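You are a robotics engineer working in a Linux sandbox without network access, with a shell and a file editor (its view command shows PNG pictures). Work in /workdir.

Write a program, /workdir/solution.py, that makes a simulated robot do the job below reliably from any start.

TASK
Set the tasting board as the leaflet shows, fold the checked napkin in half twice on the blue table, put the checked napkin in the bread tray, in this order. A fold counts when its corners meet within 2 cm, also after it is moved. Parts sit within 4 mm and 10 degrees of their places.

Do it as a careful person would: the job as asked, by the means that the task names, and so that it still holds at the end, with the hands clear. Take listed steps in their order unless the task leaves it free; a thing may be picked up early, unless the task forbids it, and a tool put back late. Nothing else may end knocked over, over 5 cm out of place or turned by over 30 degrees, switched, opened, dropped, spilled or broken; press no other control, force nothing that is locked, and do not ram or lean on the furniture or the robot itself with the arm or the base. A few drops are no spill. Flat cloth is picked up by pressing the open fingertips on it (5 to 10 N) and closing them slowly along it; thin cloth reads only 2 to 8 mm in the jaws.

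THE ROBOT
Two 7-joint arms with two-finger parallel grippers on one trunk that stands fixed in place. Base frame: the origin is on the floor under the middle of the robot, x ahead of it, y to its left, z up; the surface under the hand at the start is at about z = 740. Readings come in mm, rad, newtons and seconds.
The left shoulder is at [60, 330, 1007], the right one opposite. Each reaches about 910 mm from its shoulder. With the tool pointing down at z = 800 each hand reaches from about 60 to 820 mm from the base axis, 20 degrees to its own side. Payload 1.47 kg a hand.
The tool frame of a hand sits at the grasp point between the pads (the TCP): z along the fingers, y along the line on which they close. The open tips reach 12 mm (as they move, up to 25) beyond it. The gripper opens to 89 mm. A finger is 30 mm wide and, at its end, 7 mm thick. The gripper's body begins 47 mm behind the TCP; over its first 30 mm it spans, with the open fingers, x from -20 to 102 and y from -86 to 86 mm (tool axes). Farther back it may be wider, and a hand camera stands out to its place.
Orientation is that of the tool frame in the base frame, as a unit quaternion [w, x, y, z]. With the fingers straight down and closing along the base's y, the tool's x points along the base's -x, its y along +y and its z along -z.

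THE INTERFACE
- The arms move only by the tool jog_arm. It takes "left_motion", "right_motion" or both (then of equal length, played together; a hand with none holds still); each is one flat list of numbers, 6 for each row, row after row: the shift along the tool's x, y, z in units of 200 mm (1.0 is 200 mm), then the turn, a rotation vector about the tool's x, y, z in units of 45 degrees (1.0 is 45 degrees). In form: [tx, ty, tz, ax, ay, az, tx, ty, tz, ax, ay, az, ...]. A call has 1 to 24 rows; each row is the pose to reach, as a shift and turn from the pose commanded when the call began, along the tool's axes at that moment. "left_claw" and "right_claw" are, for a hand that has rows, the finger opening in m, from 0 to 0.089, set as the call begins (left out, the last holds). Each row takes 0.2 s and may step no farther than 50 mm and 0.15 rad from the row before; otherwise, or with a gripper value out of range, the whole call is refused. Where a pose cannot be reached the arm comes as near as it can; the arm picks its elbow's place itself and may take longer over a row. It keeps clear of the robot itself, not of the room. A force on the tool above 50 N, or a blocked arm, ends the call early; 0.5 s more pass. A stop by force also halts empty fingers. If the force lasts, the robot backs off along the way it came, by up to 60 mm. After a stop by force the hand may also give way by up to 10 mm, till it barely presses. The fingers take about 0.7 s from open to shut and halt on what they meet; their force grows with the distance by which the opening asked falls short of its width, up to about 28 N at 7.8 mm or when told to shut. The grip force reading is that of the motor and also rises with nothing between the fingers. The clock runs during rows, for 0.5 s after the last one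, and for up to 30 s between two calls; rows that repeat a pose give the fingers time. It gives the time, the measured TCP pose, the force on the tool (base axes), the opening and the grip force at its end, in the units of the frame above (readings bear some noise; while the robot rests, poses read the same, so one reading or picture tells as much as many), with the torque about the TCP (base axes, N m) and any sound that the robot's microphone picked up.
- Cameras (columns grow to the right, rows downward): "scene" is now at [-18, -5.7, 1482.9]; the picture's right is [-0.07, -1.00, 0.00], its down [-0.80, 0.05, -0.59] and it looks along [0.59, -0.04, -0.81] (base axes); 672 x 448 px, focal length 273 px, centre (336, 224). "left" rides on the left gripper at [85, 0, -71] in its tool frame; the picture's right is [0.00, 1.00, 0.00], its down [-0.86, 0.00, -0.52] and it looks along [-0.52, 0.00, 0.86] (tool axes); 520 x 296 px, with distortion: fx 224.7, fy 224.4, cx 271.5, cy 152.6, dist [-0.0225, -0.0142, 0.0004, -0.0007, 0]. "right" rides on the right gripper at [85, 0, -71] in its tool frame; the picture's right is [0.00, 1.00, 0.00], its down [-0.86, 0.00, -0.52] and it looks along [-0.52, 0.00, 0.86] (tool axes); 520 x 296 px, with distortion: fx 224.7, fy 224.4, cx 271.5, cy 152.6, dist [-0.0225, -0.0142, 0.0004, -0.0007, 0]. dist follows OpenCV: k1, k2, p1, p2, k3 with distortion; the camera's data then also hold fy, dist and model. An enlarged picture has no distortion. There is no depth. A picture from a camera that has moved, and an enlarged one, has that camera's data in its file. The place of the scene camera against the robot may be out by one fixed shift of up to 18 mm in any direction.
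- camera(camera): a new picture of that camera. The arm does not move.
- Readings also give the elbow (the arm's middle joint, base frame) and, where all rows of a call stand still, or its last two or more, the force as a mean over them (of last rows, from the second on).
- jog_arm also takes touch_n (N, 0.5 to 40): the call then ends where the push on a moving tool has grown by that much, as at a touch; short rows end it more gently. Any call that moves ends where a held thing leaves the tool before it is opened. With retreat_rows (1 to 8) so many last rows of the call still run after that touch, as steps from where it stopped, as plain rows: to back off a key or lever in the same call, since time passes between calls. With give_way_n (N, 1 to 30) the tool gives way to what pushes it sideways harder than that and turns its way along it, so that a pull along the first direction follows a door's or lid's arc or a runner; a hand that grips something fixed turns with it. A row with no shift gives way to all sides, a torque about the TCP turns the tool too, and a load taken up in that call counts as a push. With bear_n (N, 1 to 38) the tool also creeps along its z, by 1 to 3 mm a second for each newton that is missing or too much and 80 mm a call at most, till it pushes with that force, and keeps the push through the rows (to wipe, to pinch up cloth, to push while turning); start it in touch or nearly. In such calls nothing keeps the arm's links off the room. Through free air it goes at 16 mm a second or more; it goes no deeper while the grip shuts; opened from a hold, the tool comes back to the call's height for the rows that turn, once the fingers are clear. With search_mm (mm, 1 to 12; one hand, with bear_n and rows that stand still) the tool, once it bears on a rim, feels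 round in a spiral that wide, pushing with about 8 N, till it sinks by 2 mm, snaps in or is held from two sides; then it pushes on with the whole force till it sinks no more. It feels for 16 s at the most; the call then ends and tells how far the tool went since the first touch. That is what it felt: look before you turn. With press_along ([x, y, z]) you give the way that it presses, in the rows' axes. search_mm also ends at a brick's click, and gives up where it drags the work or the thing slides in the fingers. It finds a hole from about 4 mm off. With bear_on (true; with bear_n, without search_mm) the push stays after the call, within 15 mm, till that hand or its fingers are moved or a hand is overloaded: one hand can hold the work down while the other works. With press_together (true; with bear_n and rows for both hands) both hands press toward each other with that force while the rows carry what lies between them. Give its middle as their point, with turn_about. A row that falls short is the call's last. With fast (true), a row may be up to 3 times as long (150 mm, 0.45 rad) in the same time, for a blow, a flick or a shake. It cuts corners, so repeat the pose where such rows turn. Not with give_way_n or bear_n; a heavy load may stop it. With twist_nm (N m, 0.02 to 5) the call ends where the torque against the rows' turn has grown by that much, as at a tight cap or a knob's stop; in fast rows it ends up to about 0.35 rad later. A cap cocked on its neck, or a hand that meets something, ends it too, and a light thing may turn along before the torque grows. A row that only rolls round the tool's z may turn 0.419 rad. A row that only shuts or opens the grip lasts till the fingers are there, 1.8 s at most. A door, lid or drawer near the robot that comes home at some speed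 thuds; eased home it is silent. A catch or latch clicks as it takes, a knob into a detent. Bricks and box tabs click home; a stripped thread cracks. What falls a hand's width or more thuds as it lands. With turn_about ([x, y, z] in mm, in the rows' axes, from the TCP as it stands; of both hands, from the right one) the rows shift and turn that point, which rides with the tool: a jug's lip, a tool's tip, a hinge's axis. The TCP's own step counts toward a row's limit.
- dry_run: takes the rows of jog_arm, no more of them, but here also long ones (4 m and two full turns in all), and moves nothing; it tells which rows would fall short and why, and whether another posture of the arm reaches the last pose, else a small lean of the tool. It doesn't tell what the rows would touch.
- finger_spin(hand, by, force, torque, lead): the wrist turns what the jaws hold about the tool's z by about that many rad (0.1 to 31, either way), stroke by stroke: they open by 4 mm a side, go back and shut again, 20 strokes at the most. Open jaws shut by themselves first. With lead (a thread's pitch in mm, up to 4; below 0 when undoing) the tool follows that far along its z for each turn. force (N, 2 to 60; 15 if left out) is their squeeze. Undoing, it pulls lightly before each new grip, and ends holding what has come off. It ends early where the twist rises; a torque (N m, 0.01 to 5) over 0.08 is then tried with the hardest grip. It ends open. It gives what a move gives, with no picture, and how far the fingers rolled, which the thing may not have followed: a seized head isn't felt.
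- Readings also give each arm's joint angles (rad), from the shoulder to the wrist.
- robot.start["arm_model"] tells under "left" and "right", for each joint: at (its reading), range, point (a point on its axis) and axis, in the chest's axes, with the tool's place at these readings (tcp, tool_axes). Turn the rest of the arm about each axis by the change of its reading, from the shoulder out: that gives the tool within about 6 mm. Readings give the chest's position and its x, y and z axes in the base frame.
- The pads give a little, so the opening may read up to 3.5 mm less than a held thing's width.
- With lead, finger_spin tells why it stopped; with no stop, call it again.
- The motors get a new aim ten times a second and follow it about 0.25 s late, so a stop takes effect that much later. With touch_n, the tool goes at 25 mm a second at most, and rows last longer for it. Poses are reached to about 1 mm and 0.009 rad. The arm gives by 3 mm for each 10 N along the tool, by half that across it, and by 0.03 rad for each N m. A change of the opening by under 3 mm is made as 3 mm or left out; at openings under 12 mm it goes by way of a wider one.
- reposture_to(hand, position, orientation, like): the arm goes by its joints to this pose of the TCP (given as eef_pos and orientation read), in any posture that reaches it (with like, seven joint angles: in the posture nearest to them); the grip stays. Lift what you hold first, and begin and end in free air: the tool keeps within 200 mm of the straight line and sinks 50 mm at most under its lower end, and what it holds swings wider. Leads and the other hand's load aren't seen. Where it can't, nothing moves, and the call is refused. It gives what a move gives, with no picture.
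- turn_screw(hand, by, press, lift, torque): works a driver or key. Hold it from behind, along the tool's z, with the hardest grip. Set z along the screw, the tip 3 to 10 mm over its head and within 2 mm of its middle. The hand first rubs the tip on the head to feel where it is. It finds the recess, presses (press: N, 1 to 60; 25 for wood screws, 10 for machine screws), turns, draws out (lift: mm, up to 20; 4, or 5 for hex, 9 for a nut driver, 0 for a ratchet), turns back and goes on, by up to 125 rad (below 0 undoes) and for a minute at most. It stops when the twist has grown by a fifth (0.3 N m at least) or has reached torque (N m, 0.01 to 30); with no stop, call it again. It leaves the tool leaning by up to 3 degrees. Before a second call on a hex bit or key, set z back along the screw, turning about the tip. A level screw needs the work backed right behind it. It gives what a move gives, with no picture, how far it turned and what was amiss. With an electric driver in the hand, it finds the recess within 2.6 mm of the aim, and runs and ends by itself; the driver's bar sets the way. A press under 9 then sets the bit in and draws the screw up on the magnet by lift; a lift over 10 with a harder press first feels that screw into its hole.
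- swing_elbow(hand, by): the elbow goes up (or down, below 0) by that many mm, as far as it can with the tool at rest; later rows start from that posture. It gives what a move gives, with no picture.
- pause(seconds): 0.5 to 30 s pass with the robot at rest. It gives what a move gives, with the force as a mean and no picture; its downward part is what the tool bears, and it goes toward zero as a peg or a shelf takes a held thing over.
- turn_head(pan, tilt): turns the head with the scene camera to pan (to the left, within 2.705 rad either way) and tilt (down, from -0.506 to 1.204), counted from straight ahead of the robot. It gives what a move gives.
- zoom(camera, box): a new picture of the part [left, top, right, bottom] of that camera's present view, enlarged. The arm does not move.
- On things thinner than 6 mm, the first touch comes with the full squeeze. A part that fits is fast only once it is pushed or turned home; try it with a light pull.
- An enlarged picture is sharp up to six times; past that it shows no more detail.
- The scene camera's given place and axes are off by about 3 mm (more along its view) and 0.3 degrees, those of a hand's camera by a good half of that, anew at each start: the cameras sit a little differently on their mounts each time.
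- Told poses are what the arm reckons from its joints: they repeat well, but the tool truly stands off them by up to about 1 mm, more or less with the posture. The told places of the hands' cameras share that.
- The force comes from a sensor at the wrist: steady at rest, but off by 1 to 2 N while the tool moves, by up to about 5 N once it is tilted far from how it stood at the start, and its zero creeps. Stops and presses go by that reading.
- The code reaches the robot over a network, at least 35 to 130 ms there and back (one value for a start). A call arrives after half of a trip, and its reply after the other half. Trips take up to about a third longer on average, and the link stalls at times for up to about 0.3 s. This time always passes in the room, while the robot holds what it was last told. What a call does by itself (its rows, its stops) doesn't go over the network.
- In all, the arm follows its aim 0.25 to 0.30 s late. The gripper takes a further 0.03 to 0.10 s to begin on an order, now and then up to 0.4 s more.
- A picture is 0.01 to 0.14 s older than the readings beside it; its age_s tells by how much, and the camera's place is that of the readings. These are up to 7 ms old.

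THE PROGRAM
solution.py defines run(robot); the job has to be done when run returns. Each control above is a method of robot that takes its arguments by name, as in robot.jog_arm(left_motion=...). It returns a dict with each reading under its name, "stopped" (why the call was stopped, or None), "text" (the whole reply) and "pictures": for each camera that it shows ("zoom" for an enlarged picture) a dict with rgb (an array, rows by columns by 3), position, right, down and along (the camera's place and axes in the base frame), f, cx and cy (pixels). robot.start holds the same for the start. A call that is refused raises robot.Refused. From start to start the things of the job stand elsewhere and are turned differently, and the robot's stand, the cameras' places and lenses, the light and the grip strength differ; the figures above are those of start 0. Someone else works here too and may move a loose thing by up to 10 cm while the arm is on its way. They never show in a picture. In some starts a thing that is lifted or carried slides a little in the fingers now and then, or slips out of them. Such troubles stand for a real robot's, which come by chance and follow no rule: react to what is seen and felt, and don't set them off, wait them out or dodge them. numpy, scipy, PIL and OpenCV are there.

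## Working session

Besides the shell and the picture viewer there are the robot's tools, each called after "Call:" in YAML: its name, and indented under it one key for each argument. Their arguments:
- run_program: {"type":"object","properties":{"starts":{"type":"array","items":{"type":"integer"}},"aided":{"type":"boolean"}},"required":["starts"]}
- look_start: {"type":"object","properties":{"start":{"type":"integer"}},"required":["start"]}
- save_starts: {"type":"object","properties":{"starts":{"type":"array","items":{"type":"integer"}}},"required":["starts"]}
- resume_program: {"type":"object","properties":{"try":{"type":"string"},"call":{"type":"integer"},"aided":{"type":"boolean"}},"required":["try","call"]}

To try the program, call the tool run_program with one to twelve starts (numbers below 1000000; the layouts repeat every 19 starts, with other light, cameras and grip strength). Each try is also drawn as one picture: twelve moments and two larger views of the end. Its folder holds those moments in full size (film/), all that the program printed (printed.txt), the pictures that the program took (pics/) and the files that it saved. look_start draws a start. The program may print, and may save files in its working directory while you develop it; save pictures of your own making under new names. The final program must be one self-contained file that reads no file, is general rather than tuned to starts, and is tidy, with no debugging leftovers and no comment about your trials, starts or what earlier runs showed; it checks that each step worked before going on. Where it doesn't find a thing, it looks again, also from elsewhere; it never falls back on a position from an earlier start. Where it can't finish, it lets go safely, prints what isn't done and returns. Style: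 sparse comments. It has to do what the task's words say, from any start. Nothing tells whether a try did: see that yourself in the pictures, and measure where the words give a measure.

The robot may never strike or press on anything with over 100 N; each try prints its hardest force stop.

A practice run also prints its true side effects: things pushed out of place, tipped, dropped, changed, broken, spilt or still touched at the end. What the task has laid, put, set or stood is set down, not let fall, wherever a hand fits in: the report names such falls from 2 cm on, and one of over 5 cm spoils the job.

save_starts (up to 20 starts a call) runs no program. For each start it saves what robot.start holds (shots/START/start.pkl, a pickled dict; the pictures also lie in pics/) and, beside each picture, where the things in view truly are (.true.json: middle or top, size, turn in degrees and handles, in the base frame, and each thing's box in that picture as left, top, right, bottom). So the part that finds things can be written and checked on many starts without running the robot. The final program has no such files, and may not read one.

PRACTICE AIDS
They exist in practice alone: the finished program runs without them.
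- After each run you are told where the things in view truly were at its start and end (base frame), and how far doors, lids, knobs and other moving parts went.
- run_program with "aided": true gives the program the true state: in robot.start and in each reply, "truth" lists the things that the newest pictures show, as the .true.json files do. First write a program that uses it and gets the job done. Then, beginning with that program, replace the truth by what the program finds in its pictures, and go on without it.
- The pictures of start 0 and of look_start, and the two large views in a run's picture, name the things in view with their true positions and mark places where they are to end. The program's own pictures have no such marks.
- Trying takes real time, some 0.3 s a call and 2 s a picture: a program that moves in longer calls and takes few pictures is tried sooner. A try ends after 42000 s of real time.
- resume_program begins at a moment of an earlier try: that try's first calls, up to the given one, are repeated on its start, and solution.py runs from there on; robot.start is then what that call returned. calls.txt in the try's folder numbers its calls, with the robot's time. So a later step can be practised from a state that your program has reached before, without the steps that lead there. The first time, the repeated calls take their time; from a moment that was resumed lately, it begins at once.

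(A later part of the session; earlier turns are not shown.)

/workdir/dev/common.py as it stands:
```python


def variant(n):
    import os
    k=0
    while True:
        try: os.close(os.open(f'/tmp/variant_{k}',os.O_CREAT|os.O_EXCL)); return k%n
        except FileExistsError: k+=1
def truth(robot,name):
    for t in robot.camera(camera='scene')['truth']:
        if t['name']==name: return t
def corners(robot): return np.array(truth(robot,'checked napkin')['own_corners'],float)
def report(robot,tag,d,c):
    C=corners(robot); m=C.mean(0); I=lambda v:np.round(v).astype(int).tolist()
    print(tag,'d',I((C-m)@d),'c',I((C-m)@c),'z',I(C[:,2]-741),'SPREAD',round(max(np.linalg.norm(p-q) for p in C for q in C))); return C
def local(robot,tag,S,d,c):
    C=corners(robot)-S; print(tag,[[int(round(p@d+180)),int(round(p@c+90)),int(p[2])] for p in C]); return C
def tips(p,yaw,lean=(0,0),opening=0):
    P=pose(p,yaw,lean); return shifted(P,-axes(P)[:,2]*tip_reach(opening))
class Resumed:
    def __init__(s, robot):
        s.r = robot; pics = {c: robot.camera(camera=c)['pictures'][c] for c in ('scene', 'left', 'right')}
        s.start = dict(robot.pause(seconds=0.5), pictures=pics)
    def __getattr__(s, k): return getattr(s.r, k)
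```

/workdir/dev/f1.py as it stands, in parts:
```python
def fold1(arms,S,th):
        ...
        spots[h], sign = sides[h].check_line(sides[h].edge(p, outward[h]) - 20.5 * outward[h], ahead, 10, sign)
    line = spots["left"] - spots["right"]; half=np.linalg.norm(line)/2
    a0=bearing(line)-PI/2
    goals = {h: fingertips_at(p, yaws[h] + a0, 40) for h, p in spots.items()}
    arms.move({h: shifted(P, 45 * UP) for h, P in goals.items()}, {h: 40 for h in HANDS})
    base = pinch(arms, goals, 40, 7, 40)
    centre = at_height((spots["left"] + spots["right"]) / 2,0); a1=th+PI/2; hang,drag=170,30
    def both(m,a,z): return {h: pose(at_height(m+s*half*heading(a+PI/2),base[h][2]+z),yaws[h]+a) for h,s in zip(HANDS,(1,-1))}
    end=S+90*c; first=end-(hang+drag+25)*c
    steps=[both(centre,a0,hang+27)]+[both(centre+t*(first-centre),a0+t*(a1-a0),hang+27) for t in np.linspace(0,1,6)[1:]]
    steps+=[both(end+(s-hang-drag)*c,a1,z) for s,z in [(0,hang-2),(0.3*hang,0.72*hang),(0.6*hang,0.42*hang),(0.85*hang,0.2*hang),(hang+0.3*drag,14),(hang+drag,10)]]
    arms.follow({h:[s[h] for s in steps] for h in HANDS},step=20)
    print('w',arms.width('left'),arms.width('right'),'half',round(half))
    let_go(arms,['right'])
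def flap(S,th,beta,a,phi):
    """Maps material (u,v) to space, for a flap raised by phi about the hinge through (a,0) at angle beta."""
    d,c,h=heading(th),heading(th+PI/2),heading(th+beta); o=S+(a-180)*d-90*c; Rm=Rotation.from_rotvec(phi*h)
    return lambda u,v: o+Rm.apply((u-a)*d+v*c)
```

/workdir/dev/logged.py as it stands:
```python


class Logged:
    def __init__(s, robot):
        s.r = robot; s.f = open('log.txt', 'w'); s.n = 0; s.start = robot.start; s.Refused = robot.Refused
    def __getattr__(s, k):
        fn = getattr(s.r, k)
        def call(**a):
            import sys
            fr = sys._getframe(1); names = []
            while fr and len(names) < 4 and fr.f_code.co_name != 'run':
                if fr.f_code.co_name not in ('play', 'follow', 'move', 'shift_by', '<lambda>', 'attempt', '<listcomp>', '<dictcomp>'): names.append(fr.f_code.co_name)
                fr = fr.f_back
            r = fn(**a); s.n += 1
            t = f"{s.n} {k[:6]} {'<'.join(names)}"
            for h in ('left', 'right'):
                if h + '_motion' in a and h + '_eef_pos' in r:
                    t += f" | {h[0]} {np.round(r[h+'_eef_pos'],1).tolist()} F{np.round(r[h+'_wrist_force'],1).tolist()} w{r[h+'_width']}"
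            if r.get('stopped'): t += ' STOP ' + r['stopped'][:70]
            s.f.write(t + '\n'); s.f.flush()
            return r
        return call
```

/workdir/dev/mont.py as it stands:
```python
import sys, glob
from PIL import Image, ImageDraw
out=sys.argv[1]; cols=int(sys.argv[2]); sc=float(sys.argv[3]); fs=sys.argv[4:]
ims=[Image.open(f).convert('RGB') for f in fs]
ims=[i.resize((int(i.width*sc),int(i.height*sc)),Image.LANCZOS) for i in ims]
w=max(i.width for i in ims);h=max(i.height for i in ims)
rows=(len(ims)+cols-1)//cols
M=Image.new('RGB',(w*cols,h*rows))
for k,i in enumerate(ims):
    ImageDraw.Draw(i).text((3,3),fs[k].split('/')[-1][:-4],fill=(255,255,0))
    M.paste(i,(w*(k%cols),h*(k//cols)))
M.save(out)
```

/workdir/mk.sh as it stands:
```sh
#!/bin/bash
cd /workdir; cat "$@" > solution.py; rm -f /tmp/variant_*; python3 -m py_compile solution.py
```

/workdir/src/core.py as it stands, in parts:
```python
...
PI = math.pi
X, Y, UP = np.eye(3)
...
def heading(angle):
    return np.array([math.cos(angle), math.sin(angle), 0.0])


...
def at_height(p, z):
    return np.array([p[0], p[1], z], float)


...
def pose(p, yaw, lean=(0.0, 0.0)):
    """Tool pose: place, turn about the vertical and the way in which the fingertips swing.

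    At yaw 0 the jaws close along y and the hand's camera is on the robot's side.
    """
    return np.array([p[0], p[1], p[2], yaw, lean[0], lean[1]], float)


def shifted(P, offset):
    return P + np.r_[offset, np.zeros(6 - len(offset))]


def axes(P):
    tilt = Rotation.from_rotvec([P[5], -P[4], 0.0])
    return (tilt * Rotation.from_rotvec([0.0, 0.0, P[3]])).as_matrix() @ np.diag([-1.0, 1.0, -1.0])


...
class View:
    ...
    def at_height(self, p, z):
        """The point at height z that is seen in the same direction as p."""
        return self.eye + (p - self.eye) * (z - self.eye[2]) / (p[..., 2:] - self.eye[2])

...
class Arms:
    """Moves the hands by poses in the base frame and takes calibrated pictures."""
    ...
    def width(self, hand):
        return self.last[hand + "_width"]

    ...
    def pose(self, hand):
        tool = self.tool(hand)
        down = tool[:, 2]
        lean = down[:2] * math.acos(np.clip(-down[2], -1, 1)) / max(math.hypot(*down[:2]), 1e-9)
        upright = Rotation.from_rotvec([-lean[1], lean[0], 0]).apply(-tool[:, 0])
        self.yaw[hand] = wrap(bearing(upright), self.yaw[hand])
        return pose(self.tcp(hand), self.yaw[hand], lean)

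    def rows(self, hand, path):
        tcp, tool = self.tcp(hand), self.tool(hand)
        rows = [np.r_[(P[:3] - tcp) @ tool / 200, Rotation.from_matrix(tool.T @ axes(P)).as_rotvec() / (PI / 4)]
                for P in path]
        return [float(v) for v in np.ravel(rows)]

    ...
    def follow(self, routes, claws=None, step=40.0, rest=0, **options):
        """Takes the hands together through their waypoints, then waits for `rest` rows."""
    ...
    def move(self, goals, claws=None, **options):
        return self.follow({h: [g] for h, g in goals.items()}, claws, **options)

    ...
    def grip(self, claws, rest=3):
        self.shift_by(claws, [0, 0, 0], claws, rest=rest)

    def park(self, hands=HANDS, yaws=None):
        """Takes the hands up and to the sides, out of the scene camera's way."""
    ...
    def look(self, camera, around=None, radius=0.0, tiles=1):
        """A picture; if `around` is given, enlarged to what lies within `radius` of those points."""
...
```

View /workdir/pics/m.png

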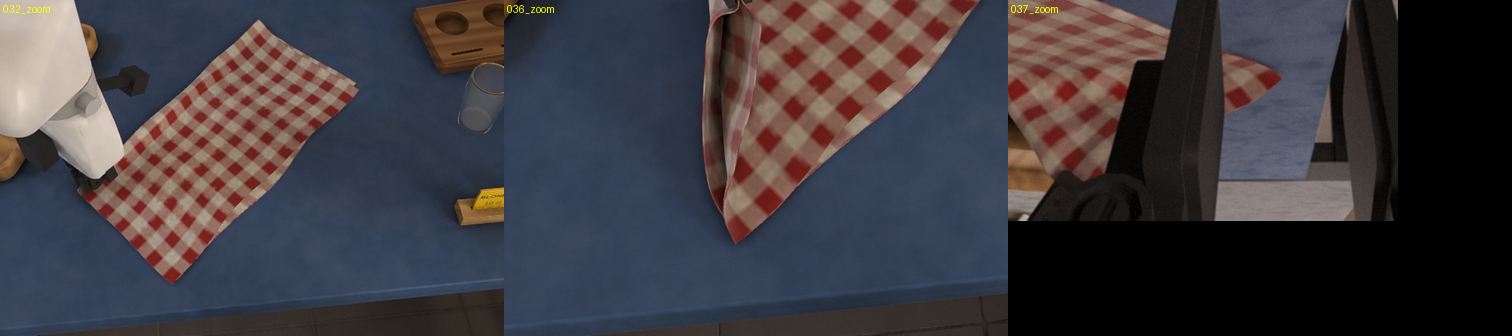

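```bash
cd /workdir && sed -i 's/end=S+90\*c;/end=S+68*c;/' dev/f1.py && cat >> dev/f1.py <<'E'
def hand_over(arms,S,th,beta,a,G,lam,look=True):
    h=heading(th+beta)
    arms.follow({'left':[tips(flap(S,th,beta,a,t*PI/2)(20,158)+(1-t)*10*UP,th+PI+t*beta,-t*0.6*h[:2]) for t in (0.25,0.5,0.75,1)]},step=15,rest=2)
    P=tips(flap(S,th,beta,a,PI/2)(*G),th+beta+PI,lam*h[:2]); P[2]+=max(0,741+4+15*math.sin(lam)-(P[2]+24*axes(P)[2,2])); print('G',P[:3].round())
    back=shifted(P,-55*axes(P)[:,2])
    arms.follow({'right':[pose(at_height(back,900)+[40,-160,0],P[3]),shifted(back,[0,-40,50]),back]},{'right':56},rest=1)
    if look: arms.look('right')
    arms.move({'right':P},step=15,rest=1)
    if look: arms.look('right'); arms.look('scene',P[:3],90)
    arms.grip({'right':0}); print('w2',arms.width('right'))
    if look: arms.look('right'); arms.look('scene',P[:3],90)
    return P
E
cat > dev/e11.py <<'E'
S,TH=np.array([505.,-40,741]),-PI/4
def run(robot):
    robot=Logged(robot); arms=Arms(robot); d,c=heading(TH),heading(TH+PI/2)
    arms.park(yaws={'left':PI/2,'right':1.5*PI})
    fold1(arms,S,TH); local(robot,'strip',S,d,c); print('calls',robot.n)
    beta,a,G,lam=PI/4,10,(18,42),1.0
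    hand_over(arms,S,TH,beta,a,G,lam); local(robot,'grip',S,d,c); print('calls',robot.n)
    at=lambda u,v,z:S+(u-180)*d+(v-90)*c+z*UP
    for l1,l2 in ((0,.25),(0,.45),(0,.65),(.25,.25),(.25,.45)):
        L=tips(at(340,158,10),math.radians(290),-l1*c[:2]); Rr=tips(at(342,G[1],10),TH+1.5*PI,l2*c[:2])
        mL=tips(at(180,158,110),TH+1.5*PI,-.5*c[:2]); mR=tips(at(180,G[1],110),TH+1.5*PI,l2*c[:2])
        print(l1,l2,robot.dry_run(left_motion=arms.rows('left',[mL,L]),right_motion=arms.rows('right',[mR,Rr]))['text'][:330])
E
./mk.sh src/core.py src/cloth.py dev/logged.py dev/common.py dev/f1.py dev/e11.py
```

```text
(no output)
```

Call:
run_program:
  starts: [2]
  aided: true

```text
start 2: the program ran to its end; ended at 54 s after 39 calls; force stops 0; side effects: bread napkin is still touched; picture: runs/067_start2/film.png
truly, at the start (base frame, mm): beer tasting board middle [658.0, -468.0, 751.0], turned -83.0 degrees; tasting glass middle [503.0, -350.0, 784.0], turned -160.0 degrees; wheat beer card middle [370.0, -458.0, 770.0], turned -90.0 degrees; tasting glass middle [437.0, -478.0, 784.0], turned 7.0 degrees; pale beer card middle [370.0, -326.0, 770.0], turned -90.0 degrees; tasting glass middle [297.0, -544.0, 784.0], turned 68.0 degrees; amber beer card middle [370.0, -524.0, 770.0], turned -90.0 degrees; tasting glass middle [490.0, -584.0, 784.0], turned -143.0 degrees; hoppy beer card middle [370.0, -392.0, 770.0], turned -90.0 degrees; checked napkin middle [557.0, -44.0, 740.0], its own corners [[376.0, 147.0, 741.0], [369.0, -215.0, 741.0], [729.0, -229.0, 741.0], [735.0, 134.0, 742.0]], 100% lying open; blue table top [645.0, -80.0, 740.0], turned -90.0 degrees; bread tray top [636.0, 301.0, 745.0], turned -116.0 degrees
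truly, at the end (base frame, mm): beer tasting board middle [658.0, -468.0, 751.0], turned -83.0 degrees; tasting glass middle [503.0, -350.0, 784.0], turned -160.0 degrees; wheat beer card middle [370.0, -458.0, 770.0], turned -90.0 degrees; tasting glass middle [437.0, -478.0, 784.0], turned 7.0 degrees; pale beer card middle [370.0, -326.0, 770.0], turned -90.0 degrees; tasting glass middle [297.0, -544.0, 784.0], turned 68.0 degrees; amber beer card middle [370.0, -524.0, 770.0], turned -90.0 degrees; tasting glass middle [490.0, -584.0, 784.0], turned -143.0 degrees; hoppy beer card middle [370.0, -392.0, 770.0], turned -90.0 degrees; checked napkin middle [502.0, -50.0, 754.0], its own corners [[322.0, 35.0, 757.0], [557.0, -226.0, 741.0], [568.0, -226.0, 741.0], [328.0, 45.0, 741.0]], 42% lying open; blue table top [645.0, -80.0, 740.0], turned -90.0 degrees; bread tray top [636.0, 301.0, 745.0], turned -116.0 degrees; bread tray middle [636.0, 301.0, 755.0], turned -116.0 degrees
w 2.2 2.2 half 162
strip [[-11, -5, 1], [353, -3, 0], [360, 4, 0], [-4, 2, 0]]
calls 23
G [336.  17. 778.]
w2 1.4
grip [[-2, 14, 16], [348, -5, 0], [356, 3, 0], [-5, 25, 0]]
calls 34
0 0.25 left hand would fall short: row 2 (row 2: the arm is stretched; short by 22.0 mm and 0.14 rad; no clear posture reaches the last pose from here; it does with the tool turned by [-0.227, -0.471, 0.0] rad about the base axes)
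0 0.45 left hand would fall short: row 2 (row 2: the arm is stretched; short by 22.0 mm and 0.14 rad; no clear posture reaches the last pose from here; it does with the tool turned by [-0.227, -0.471, 0.0] rad about the base axes)
0 0.65 left hand would fall short: row 2 (row 2: the arm is stretched; short by 22.0 mm and 0.14 rad; no clear posture reaches the last pose from here; it does with the tool turned by [-0.227, -0.471, 0.0] rad about the base axes)
right hand would fall short: row 1, 2 (row 1: joint 5, 7 at its end (1 is at the shoulder); short by 39.0 
0.25 0.25 left hand would fall short: row 2 (row 2: the arm is stretched; short by 43.0 mm and 0.244 rad; no clear posture reaches the last pose from here; it does with the tool turned by [-0.209, -0.471, 0.122] rad about the base axes)
0.25 0.45 left hand would fall short: row 2 (row 2: the arm is stretched; short by 43.0 mm and 0.244 rad; no clear posture reaches the last pose from here; it does with the tool turned by [-0.209, -0.471, 0.122] rad about the base axes)
```

```bash
cd /workdir && python3 dev/mont.py pics/m.png 3 0.75 $(ls runs/067_start2/pics/*{zoom,right}.png | sort | tail -5)
```

```text
(no output)
```

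View /workdir/pics/m.png

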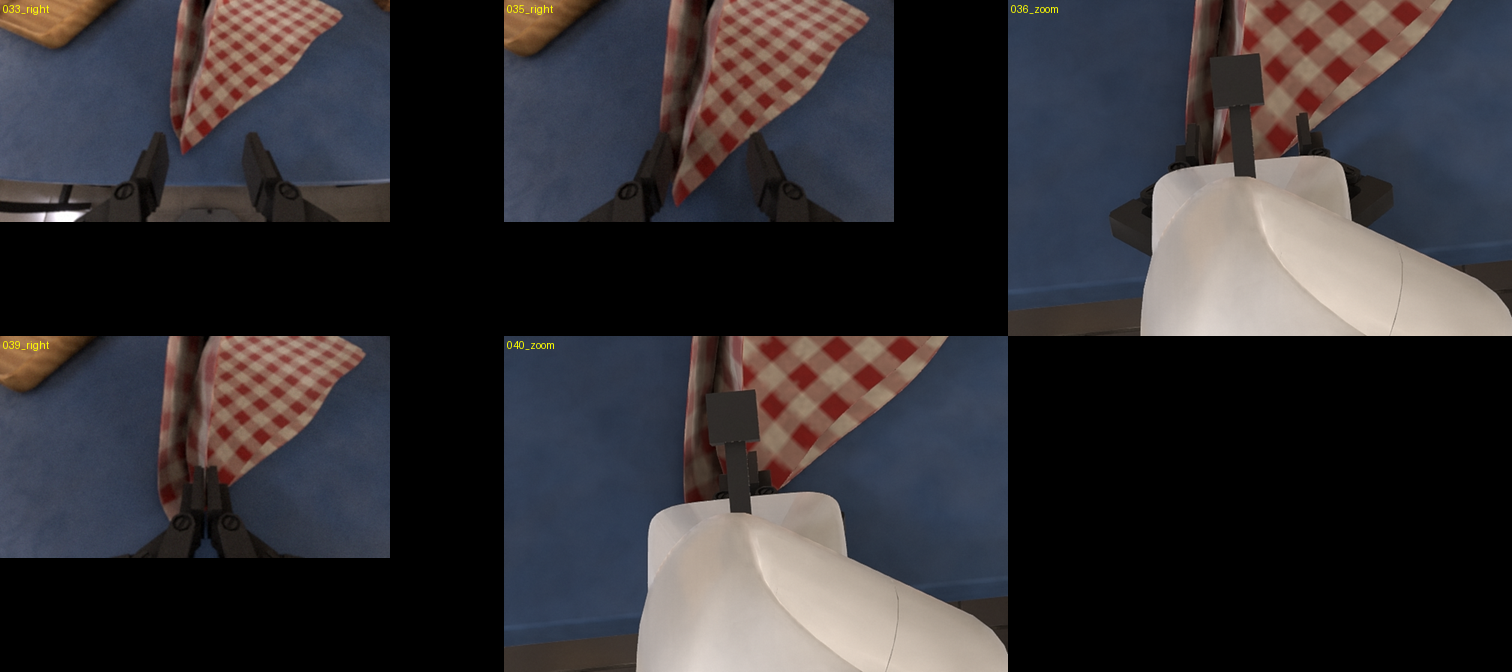

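```bash
cd /workdir && cat mk.sh && wc -l src/*.py dev/*.py
```

```text
#!/bin/bash
cd /workdir; cat "$@" > solution.py; rm -f /tmp/variant_*; python3 -m py_compile solution.py
   462 src/board.py
   241 src/cloth.py
   350 src/core.py
   314 src/sight.py
    55 dev/b1.py
    10 dev/b2.py
    24 dev/common.py
    13 dev/dev_sum.py
    37 dev/e1.py
    37 dev/e10.py
    12 dev/e11.py
    24 dev/e2.py
    31 dev/e3.py
    27 dev/e4.py
    34 dev/e5.py
    33 dev/e6.py
    26 dev/e7.py
    24 dev/e8.py
    22 dev/e9.py
    49 dev/f1.py
    15 dev/ik.py
    23 dev/lay.py
    68 dev/lib0.py
   181 dev/lib1.py
   201 dev/lib2.py
    22 dev/logged.py
    31 dev/m_board.py
    31 dev/m_cloth.py
    20 dev/m_flat.py
    16 dev/m_flat2.py
    12 dev/m_park.py
    12 dev/mont.py
    33 dev/off.py
    13 dev/resumed.py
     6 dev/t10.py
    11 dev/t3.py
    14 dev/t4.py
    18 dev/t5.py
    14 dev/t6.py
    16 dev/t7.py
    19 dev/t8.py
    12 dev/t9.py
    21 dev/t_cal.py
    22 dev/t_sight.py
    23 dev/t_sight2.py
    10 dev/top.py
     7 dev/tops.py
    24 dev/viz.py
     7 dev/zs.py
  2727 total
```

```bash
cd /workdir && cat src/core.py
```

```text
"""Set the tasting board, fold the napkin in half twice and put it in the bread tray.

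Lengths are in mm and angles in rad, in the base frame.
"""
import contextlib
import itertools
import math

import cv2
import numpy as np
from scipy import ndimage, sparse
from scipy.sparse.csgraph import dijkstra
from scipy.spatial.transform import Rotation

PI = math.pi
X, Y, UP = np.eye(3)
HANDS = ("left", "right")
TABLE = 740.0
SHOULDERS = {"left": np.array([60.0, 330.0, 1007.0]), "right": np.array([60.0, -330.0, 1007.0])}
ELBOW_OUT = [-0.25, -0.55, -0.6, 2.48, -0.33, 1.15]


class Failed(Exception):
    """A step that could not be done."""


# ---------------------------------------------------------------- geometry

def unit(v):
    v = np.array(v, float)
    return v / np.linalg.norm(v)


def heading(angle):
    return np.array([math.cos(angle), math.sin(angle), 0.0])


def bearing(v):
    return math.atan2(v[1], v[0])


def at_height(p, z):
    return np.array([p[0], p[1], z], float)


def apart(p, q):
    return np.linalg.norm(np.asarray(p)[..., :2] - np.asarray(q)[..., :2], axis=-1)


def wrap(angle, near=0.0, period=2 * PI):
    return near + (angle - near + period / 2) % period - period / 2


def pose(p, yaw, lean=(0.0, 0.0)):
    """Tool pose: place, turn about the vertical and the way in which the fingertips swing.

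    At yaw 0 the jaws close along y and the hand's camera is on the robot's side.
    """
    return np.array([p[0], p[1], p[2], yaw, lean[0], lean[1]], float)


def shifted(P, offset):
    return P + np.r_[offset, np.zeros(6 - len(offset))]


def axes(P):
    tilt = Rotation.from_rotvec([P[5], -P[4], 0.0])
    return (tilt * Rotation.from_rotvec([0.0, 0.0, P[3]])).as_matrix() @ np.diag([-1.0, 1.0, -1.0])


def tip_reach(opening):
    """How far the fingertips stand beyond the TCP."""
    return float(np.interp(opening, [0, 10, 20, 30, 40, 50, 60, 70, 89],
                           [24.6, 25.2, 25.3, 25.0, 24.3, 23.2, 21.4, 19.0, 12.5]))


def middle_yaw(p):
    """The yaw in the middle of the right wrist's range at p."""
    return PI + 0.2 + bearing(p[:3] - SHOULDERS["right"])


def wrist_yaw(yaw, p):
    return wrap(yaw, middle_yaw(p))


def within_reach(hand, p, yaw, below=0.0):
    """The pose with the point `below` the TCP at p, leaning outward as far as the reach demands."""
    out = at_height(p - SHOULDERS[hand], 0)
    for lean in span(0, 0.4, 0.005):
        P = pose(p, yaw, lean * unit(out)[:2])
        down = axes(P)[:, 2]
        wrist = p - (below + 247) * down - 76 * (unit(out) * math.cos(lean) + UP * math.sin(lean))
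        if np.linalg.norm(wrist - SHOULDERS[hand]) < 632:
            break
    return shifted(P, -below * down)


# ---------------------------------------------------------------- pictures

class View:
    """A picture with its camera's place, corrected by `shift`."""

    def __init__(self, picture, shift=0.0):
        self.rgb = np.asarray(picture["rgb"], np.float32)
        self.eye = np.array(picture["position"], float) + shift
        self.axes = np.array([picture[k] for k in ("right", "down", "along")], float)
        self.focus = np.array([picture["f"], picture.get("fy") or picture["f"]], float)
        self.centre = np.array([picture["cx"], picture["cy"]], float)
        self.dist = picture.get("dist")

    def project(self, points):
        d = (np.asarray(points, float) - self.eye) @ self.axes.T
        x, y = np.moveaxis(d[..., :2] / np.maximum(d[..., 2:], 1e-3), -1, 0)
        if self.dist is not None:
            k1, k2, p1, p2, k3 = self.dist
            r2 = np.minimum(x * x + y * y, 2.5)
            k = 1 + r2 * (k1 + r2 * (k2 + r2 * k3))
            x, y = (x * k + 2 * p1 * x * y + p2 * (r2 + 2 * x * x),
                    y * k + p1 * (r2 + 2 * y * y) + 2 * p2 * x * y)
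        return np.stack([x, y], -1) * self.focus + self.centre

    def at_height(self, p, z):
        """The point at height z that is seen in the same direction as p."""
        return self.eye + (p - self.eye) * (z - self.eye[2]) / (p[..., 2:] - self.eye[2])

    def sees(self, points, margin=1.0):
        uv = self.project(points)
        return np.all((uv >= margin) & (uv <= np.array(self.rgb.shape[1::-1]) - margin), -1)

    def sample(self, points, image=None):
        """What the picture shows at a two-dimensional array of points; zero outside it."""
        uv = np.clip(self.project(points) - 0.5, -9, 9999).astype(np.float32)
        return cv2.remap(self.rgb if image is None else image, uv[..., 0], uv[..., 1], cv2.INTER_LINEAR)


def grid(origin, u, us, v, vs):
    """Points origin + u * us[i] + v * vs[j], indexed [i, j]."""
    return origin + np.asarray(us)[:, None, None] * u + np.asarray(vs)[None, :, None] * v


def span(low, high, step=1.0):
    return np.arange(low, high + step / 2, step)


def peak(values):
    """Fractional index of the largest value."""
    i = int(np.argmax(values))
    if 0 < i < len(values) - 1:
        a, b, c = values[i - 1:i + 2]
        if a - 2 * b + c < 0:
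            return i + 0.5 * (a - c) / (a - 2 * b + c)
    return float(i)


def robust_solve(A, b, scale):
    """Least squares that discounts rows which are off by more than `scale`."""
    w = np.ones(len(b))
    for s in scale * np.array([8, 4, 2, 1, 1, 1]):
        x = np.linalg.lstsq(A * w[:, None], b * w, rcond=None)[0]
        w = 1 / (1 + ((A @ x - b) / s) ** 2)
    return x, np.abs(A @ x - b) < scale


def channels(rgb):
    return np.moveaxis(rgb + 3, -1, 0)


def fingertip_shift(view, tcp, tool, opening):
    """Error of a hand camera's told place, in tool axes, from the outline of the open pads."""
    half, tip = opening / 2, tip_reach(opening)
    marks = []
    for s in (-1, 1):
        marks += [([x, s * half, tip], [0, -s, 0]) for x in span(-10, 10, 2)]
        marks += [([-15, s * half, tip - z], [-1, 0, 0]) for z in span(6, 26, 2)]
        marks += [([14.1, s * (half + y), tip - 0.9], [0.7, 0, 0.7]) for y in span(2.5, 5.5, 0.5)]
    points = tcp + np.array([m[0] for m in marks]) @ tool.T
    outward = np.array([m[1] for m in marks], float)
    light = np.log(view.rgb.max(2) + 8)
    shift = np.zeros(3)
    for reach in (7.0, 2.0):
        steps = span(-reach, reach, 0.1)
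        base = points - tool @ shift
        lines = base[:, None] + steps[None, :, None] * (outward @ tool.T)[:, None]
        rise = ndimage.gaussian_filter1d(view.sample(lines, light), 4, axis=1, order=1)
        found = np.array([peak(r) for r in rise]) * 0.1 - reach
        along = np.array([[1, 0, 0] if n[1] else [0, 1, 0] if n[2] else [0, 0, 1] for n in outward])
        normals = np.cross(along, (base - view.eye) @ tool)
        normals /= np.linalg.norm(normals, axis=1, keepdims=True)
        change, good = robust_solve(normals, -found * (normals * outward).sum(1), 0.25)
        shift += change
    return shift, good.mean()


def colour_gain(rgb):
    """Channel gains that take out a camera's colour cast, with the blue table as the reference."""
    pixels = np.asarray(rgb, np.float32).reshape(-1, 3)
    blue = pixels[(pixels[:, 2] > 1.35 * pixels[:, 0] + 5) & (pixels[:, 2] > pixels[:, 1] + 5)]
    if len(blue) < 500:
        return np.ones(3, np.float32)
    return np.array([40, 52, 72], np.float32) / np.maximum(np.median(blue, 0), 5)


# ---------------------------------------------------------------- the robot

class Arms:
    """Moves the hands by poses in the base frame and takes calibrated pictures."""

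    def __init__(self, robot):
        self.robot = robot
        self.last = robot.start
        self.yaw = {h: PI + s * self.last[h + "_joint angles"][6] for h, s in zip(HANDS, (1, -1))}
        self.lens = {c: self.last["pictures"][c] for c in HANDS + ("scene",)}
        self.gain = {c: colour_gain(p["rgb"]) for c, p in self.lens.items()}
        self.shift = {c: np.zeros(3) for c in self.lens}
        self.mount = {}
        for h in HANDS:
            view, tool = View(self.lens[h]), self.tool(h)
            self.mount[h] = ((view.eye - self.tcp(h)) @ tool, view.axes @ tool)

    def tcp(self, hand):
        return np.array(self.last[hand + "_eef_pos"], float)

    def tool(self, hand):
        w, x, y, z = self.last[hand + "_orientation"]
        return Rotation.from_quat([x, y, z, w]).as_matrix()

    def width(self, hand):
        return self.last[hand + "_width"]

    def force(self, hand):
        return np.array(self.last[hand + "_wrist_force"], float)

    def torque(self, hand):
        return np.array(self.last[hand + "_ft_torque"], float) * 1000

    def pose(self, hand):
        tool = self.tool(hand)
        down = tool[:, 2]
        lean = down[:2] * math.acos(np.clip(-down[2], -1, 1)) / max(math.hypot(*down[:2]), 1e-9)
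        upright = Rotation.from_rotvec([-lean[1], lean[0], 0]).apply(-tool[:, 0])
        self.yaw[hand] = wrap(bearing(upright), self.yaw[hand])
        return pose(self.tcp(hand), self.yaw[hand], lean)

    def rows(self, hand, path):
        tcp, tool = self.tcp(hand), self.tool(hand)
        rows = [np.r_[(P[:3] - tcp) @ tool / 200, Rotation.from_matrix(tool.T @ axes(P)).as_rotvec() / (PI / 4)]
                for P in path]
        return [float(v) for v in np.ravel(rows)]

    def play(self, paths, claws=None, **options):
        """Runs equally long paths, a pose for each row. Returns why they were stopped, or None."""
        count = len(next(iter(paths.values())))
        for first in range(0, count, 24):
            call = dict(options)
            for h, path in paths.items():
                call[h + "_motion"] = self.rows(h, path[first:first + 24])
                if claws and h in claws:
                    call[h + "_claw"] = claws[h] / 1000
            self.last = self.robot.jog_arm(**call)
            for h, path in paths.items():
                goal = path[first:first + 24][-1]
                reached = np.linalg.norm(self.tcp(h) - goal[:3]) < 12
                if reached:
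                    self.yaw[h] = goal[3]
                self.pose(h)
                if not (reached or options or self.last["stopped"]):
                    raise Failed(f"the {h} arm does not reach {goal[:3].round()}")
            if self.last["stopped"]:
                if not options:
                    raise Failed(f"an arm was stopped: {self.last['stopped']}")
                return self.last["stopped"]
        return None

    def follow(self, routes, claws=None, step=40.0, rest=0, **options):
        """Takes the hands together through their waypoints, then waits for `rest` rows."""
        now = {h: self.pose(h) for h in routes}
        paths = {h: [] for h in routes}
        for goals in zip(*routes.values()):
            change = {h: g - now[h] for h, g in zip(routes, goals)}
            count = max(math.ceil(max(np.linalg.norm(c[:3]) / step, (abs(c[3]) + np.linalg.norm(c[4:])) / 0.13, 1))
                        for c in change.values())
            for h, c in change.items():
                paths[h] += [now[h] + c * i / count for i in range(1, count + 1)]
                now[h] = now[h] + c
        return self.play({h: p + p[-1:] * rest for h, p in paths.items()}, claws, **options)

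    def move(self, goals, claws=None, **options):
        return self.follow({h: [g] for h, g in goals.items()}, claws, **options)

    def shift_by(self, hands, offset, claws=None, **options):
        return self.move({h: shifted(self.pose(h), offset) for h in hands}, claws, **options)

    def grip(self, claws, rest=3):
        self.shift_by(claws, [0, 0, 0], claws, rest=rest)

    def park(self, hands=HANDS, yaws=None):
        """Takes the hands up and to the sides, out of the scene camera's way."""
        routes = {}
        for h in hands:
            now = self.pose(h)
            aside = pose([260, 600 if h == "left" else -600, 960], (yaws or {}).get(h, PI))
            routes[h] = [pose(at_height(now, max(now[2], 900)), now[3]), aside]
        self.follow(routes)
        for h in hands:
            joints = list(self.last[h + "_joint angles"])
            if abs(joints[0] - ELBOW_OUT[0]) > 0.3:
                with contextlib.suppress(self.robot.Refused):
                    self.last = self.robot.reposture_to(hand=h, position=self.last[h + "_eef_pos"],
                                                        orientation=self.last[h + "_orientation"],
                                                        like=ELBOW_OUT + joints[6:])

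    def look(self, camera, around=None, radius=0.0, tiles=1):
        """A picture; if `around` is given, enlarged to what lies within `radius` of those points."""
        guess = View(self.lens[camera], self.shift[camera])
        if camera in HANDS:
            place, turn = self.mount[camera]
            guess.eye = self.tcp(camera) + self.tool(camera) @ (place + self.shift[camera])
            guess.axes = turn @ self.tool(camera).T
        if around is None:
            picture = self.robot.camera(camera=camera)["pictures"][camera]
        else:
            square = np.reshape(around, (-1, 1, 3)) + radius * np.array([X + Y, X - Y, Y - X, -X - Y])
            size = np.array(guess.rgb.shape[1::-1])
            uv = np.clip(guess.project(square).reshape(-1, 2), 0, size)
            share = np.clip((np.ptp(uv, axis=0) / size).max(), 1 / 6, 1) / tiles
            grain = math.gcd(*size) if tiles > 1 else size[0]
            tile = np.round(size * math.ceil(share * grain) / grain)
            first = np.clip((uv.min(0) + uv.max(0) - tile * tiles) // 2, 0, size - tile * tiles)
            boxes = [[np.r_[first + tile * [i, j], first + tile * [i + 1, j + 1]].astype(int).tolist()
                      for i in range(tiles)] for j in range(tiles)]
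            parts = [[self.robot.zoom(camera=camera, box=b)["pictures"]["zoom"] for b in row] for row in boxes]
            picture = dict(parts[0][0], rgb=np.vstack([np.hstack([p["rgb"] for p in row]) for row in parts]))
        view = View(picture, self.tool(camera) @ self.shift[camera] if camera in HANDS else self.shift[camera])
        view.rgb *= self.gain[camera]
        return view

    def calibrate_hand(self, hand):
        """Ties a hand's camera to its fingertips; the jaws are open and over the table."""
        tips = self.tcp(hand) + np.array([[0, s * 45, 0] for s in (-1, 1)]) @ self.tool(hand).T
        self.shift[hand] = np.zeros(3)
        shift, share = fingertip_shift(self.look(hand, tips, 22), self.tcp(hand), self.tool(hand), self.width(hand))
        if share > 0.4 and np.linalg.norm(shift) < 12:
            self.shift[hand] = shift

    def calibrate_scene(self, view, seen, true):
        """Corrects the scene camera's place by points that a hand's camera has measured too."""
        rays = [unit(p - view.eye) for p in seen]
        A = np.vstack([np.eye(3) - np.outer(r, r) for r in rays] + [0.03 * np.eye(3)])
        b = np.concatenate([(np.eye(3) - np.outer(r, r)) @ (p - view.eye) for r, p in zip(rays, true)] + [np.zeros(3)])
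        self.shift["scene"] = view.eye + robust_solve(A, b, 1.5)[0] - self.lens["scene"]["position"]
```

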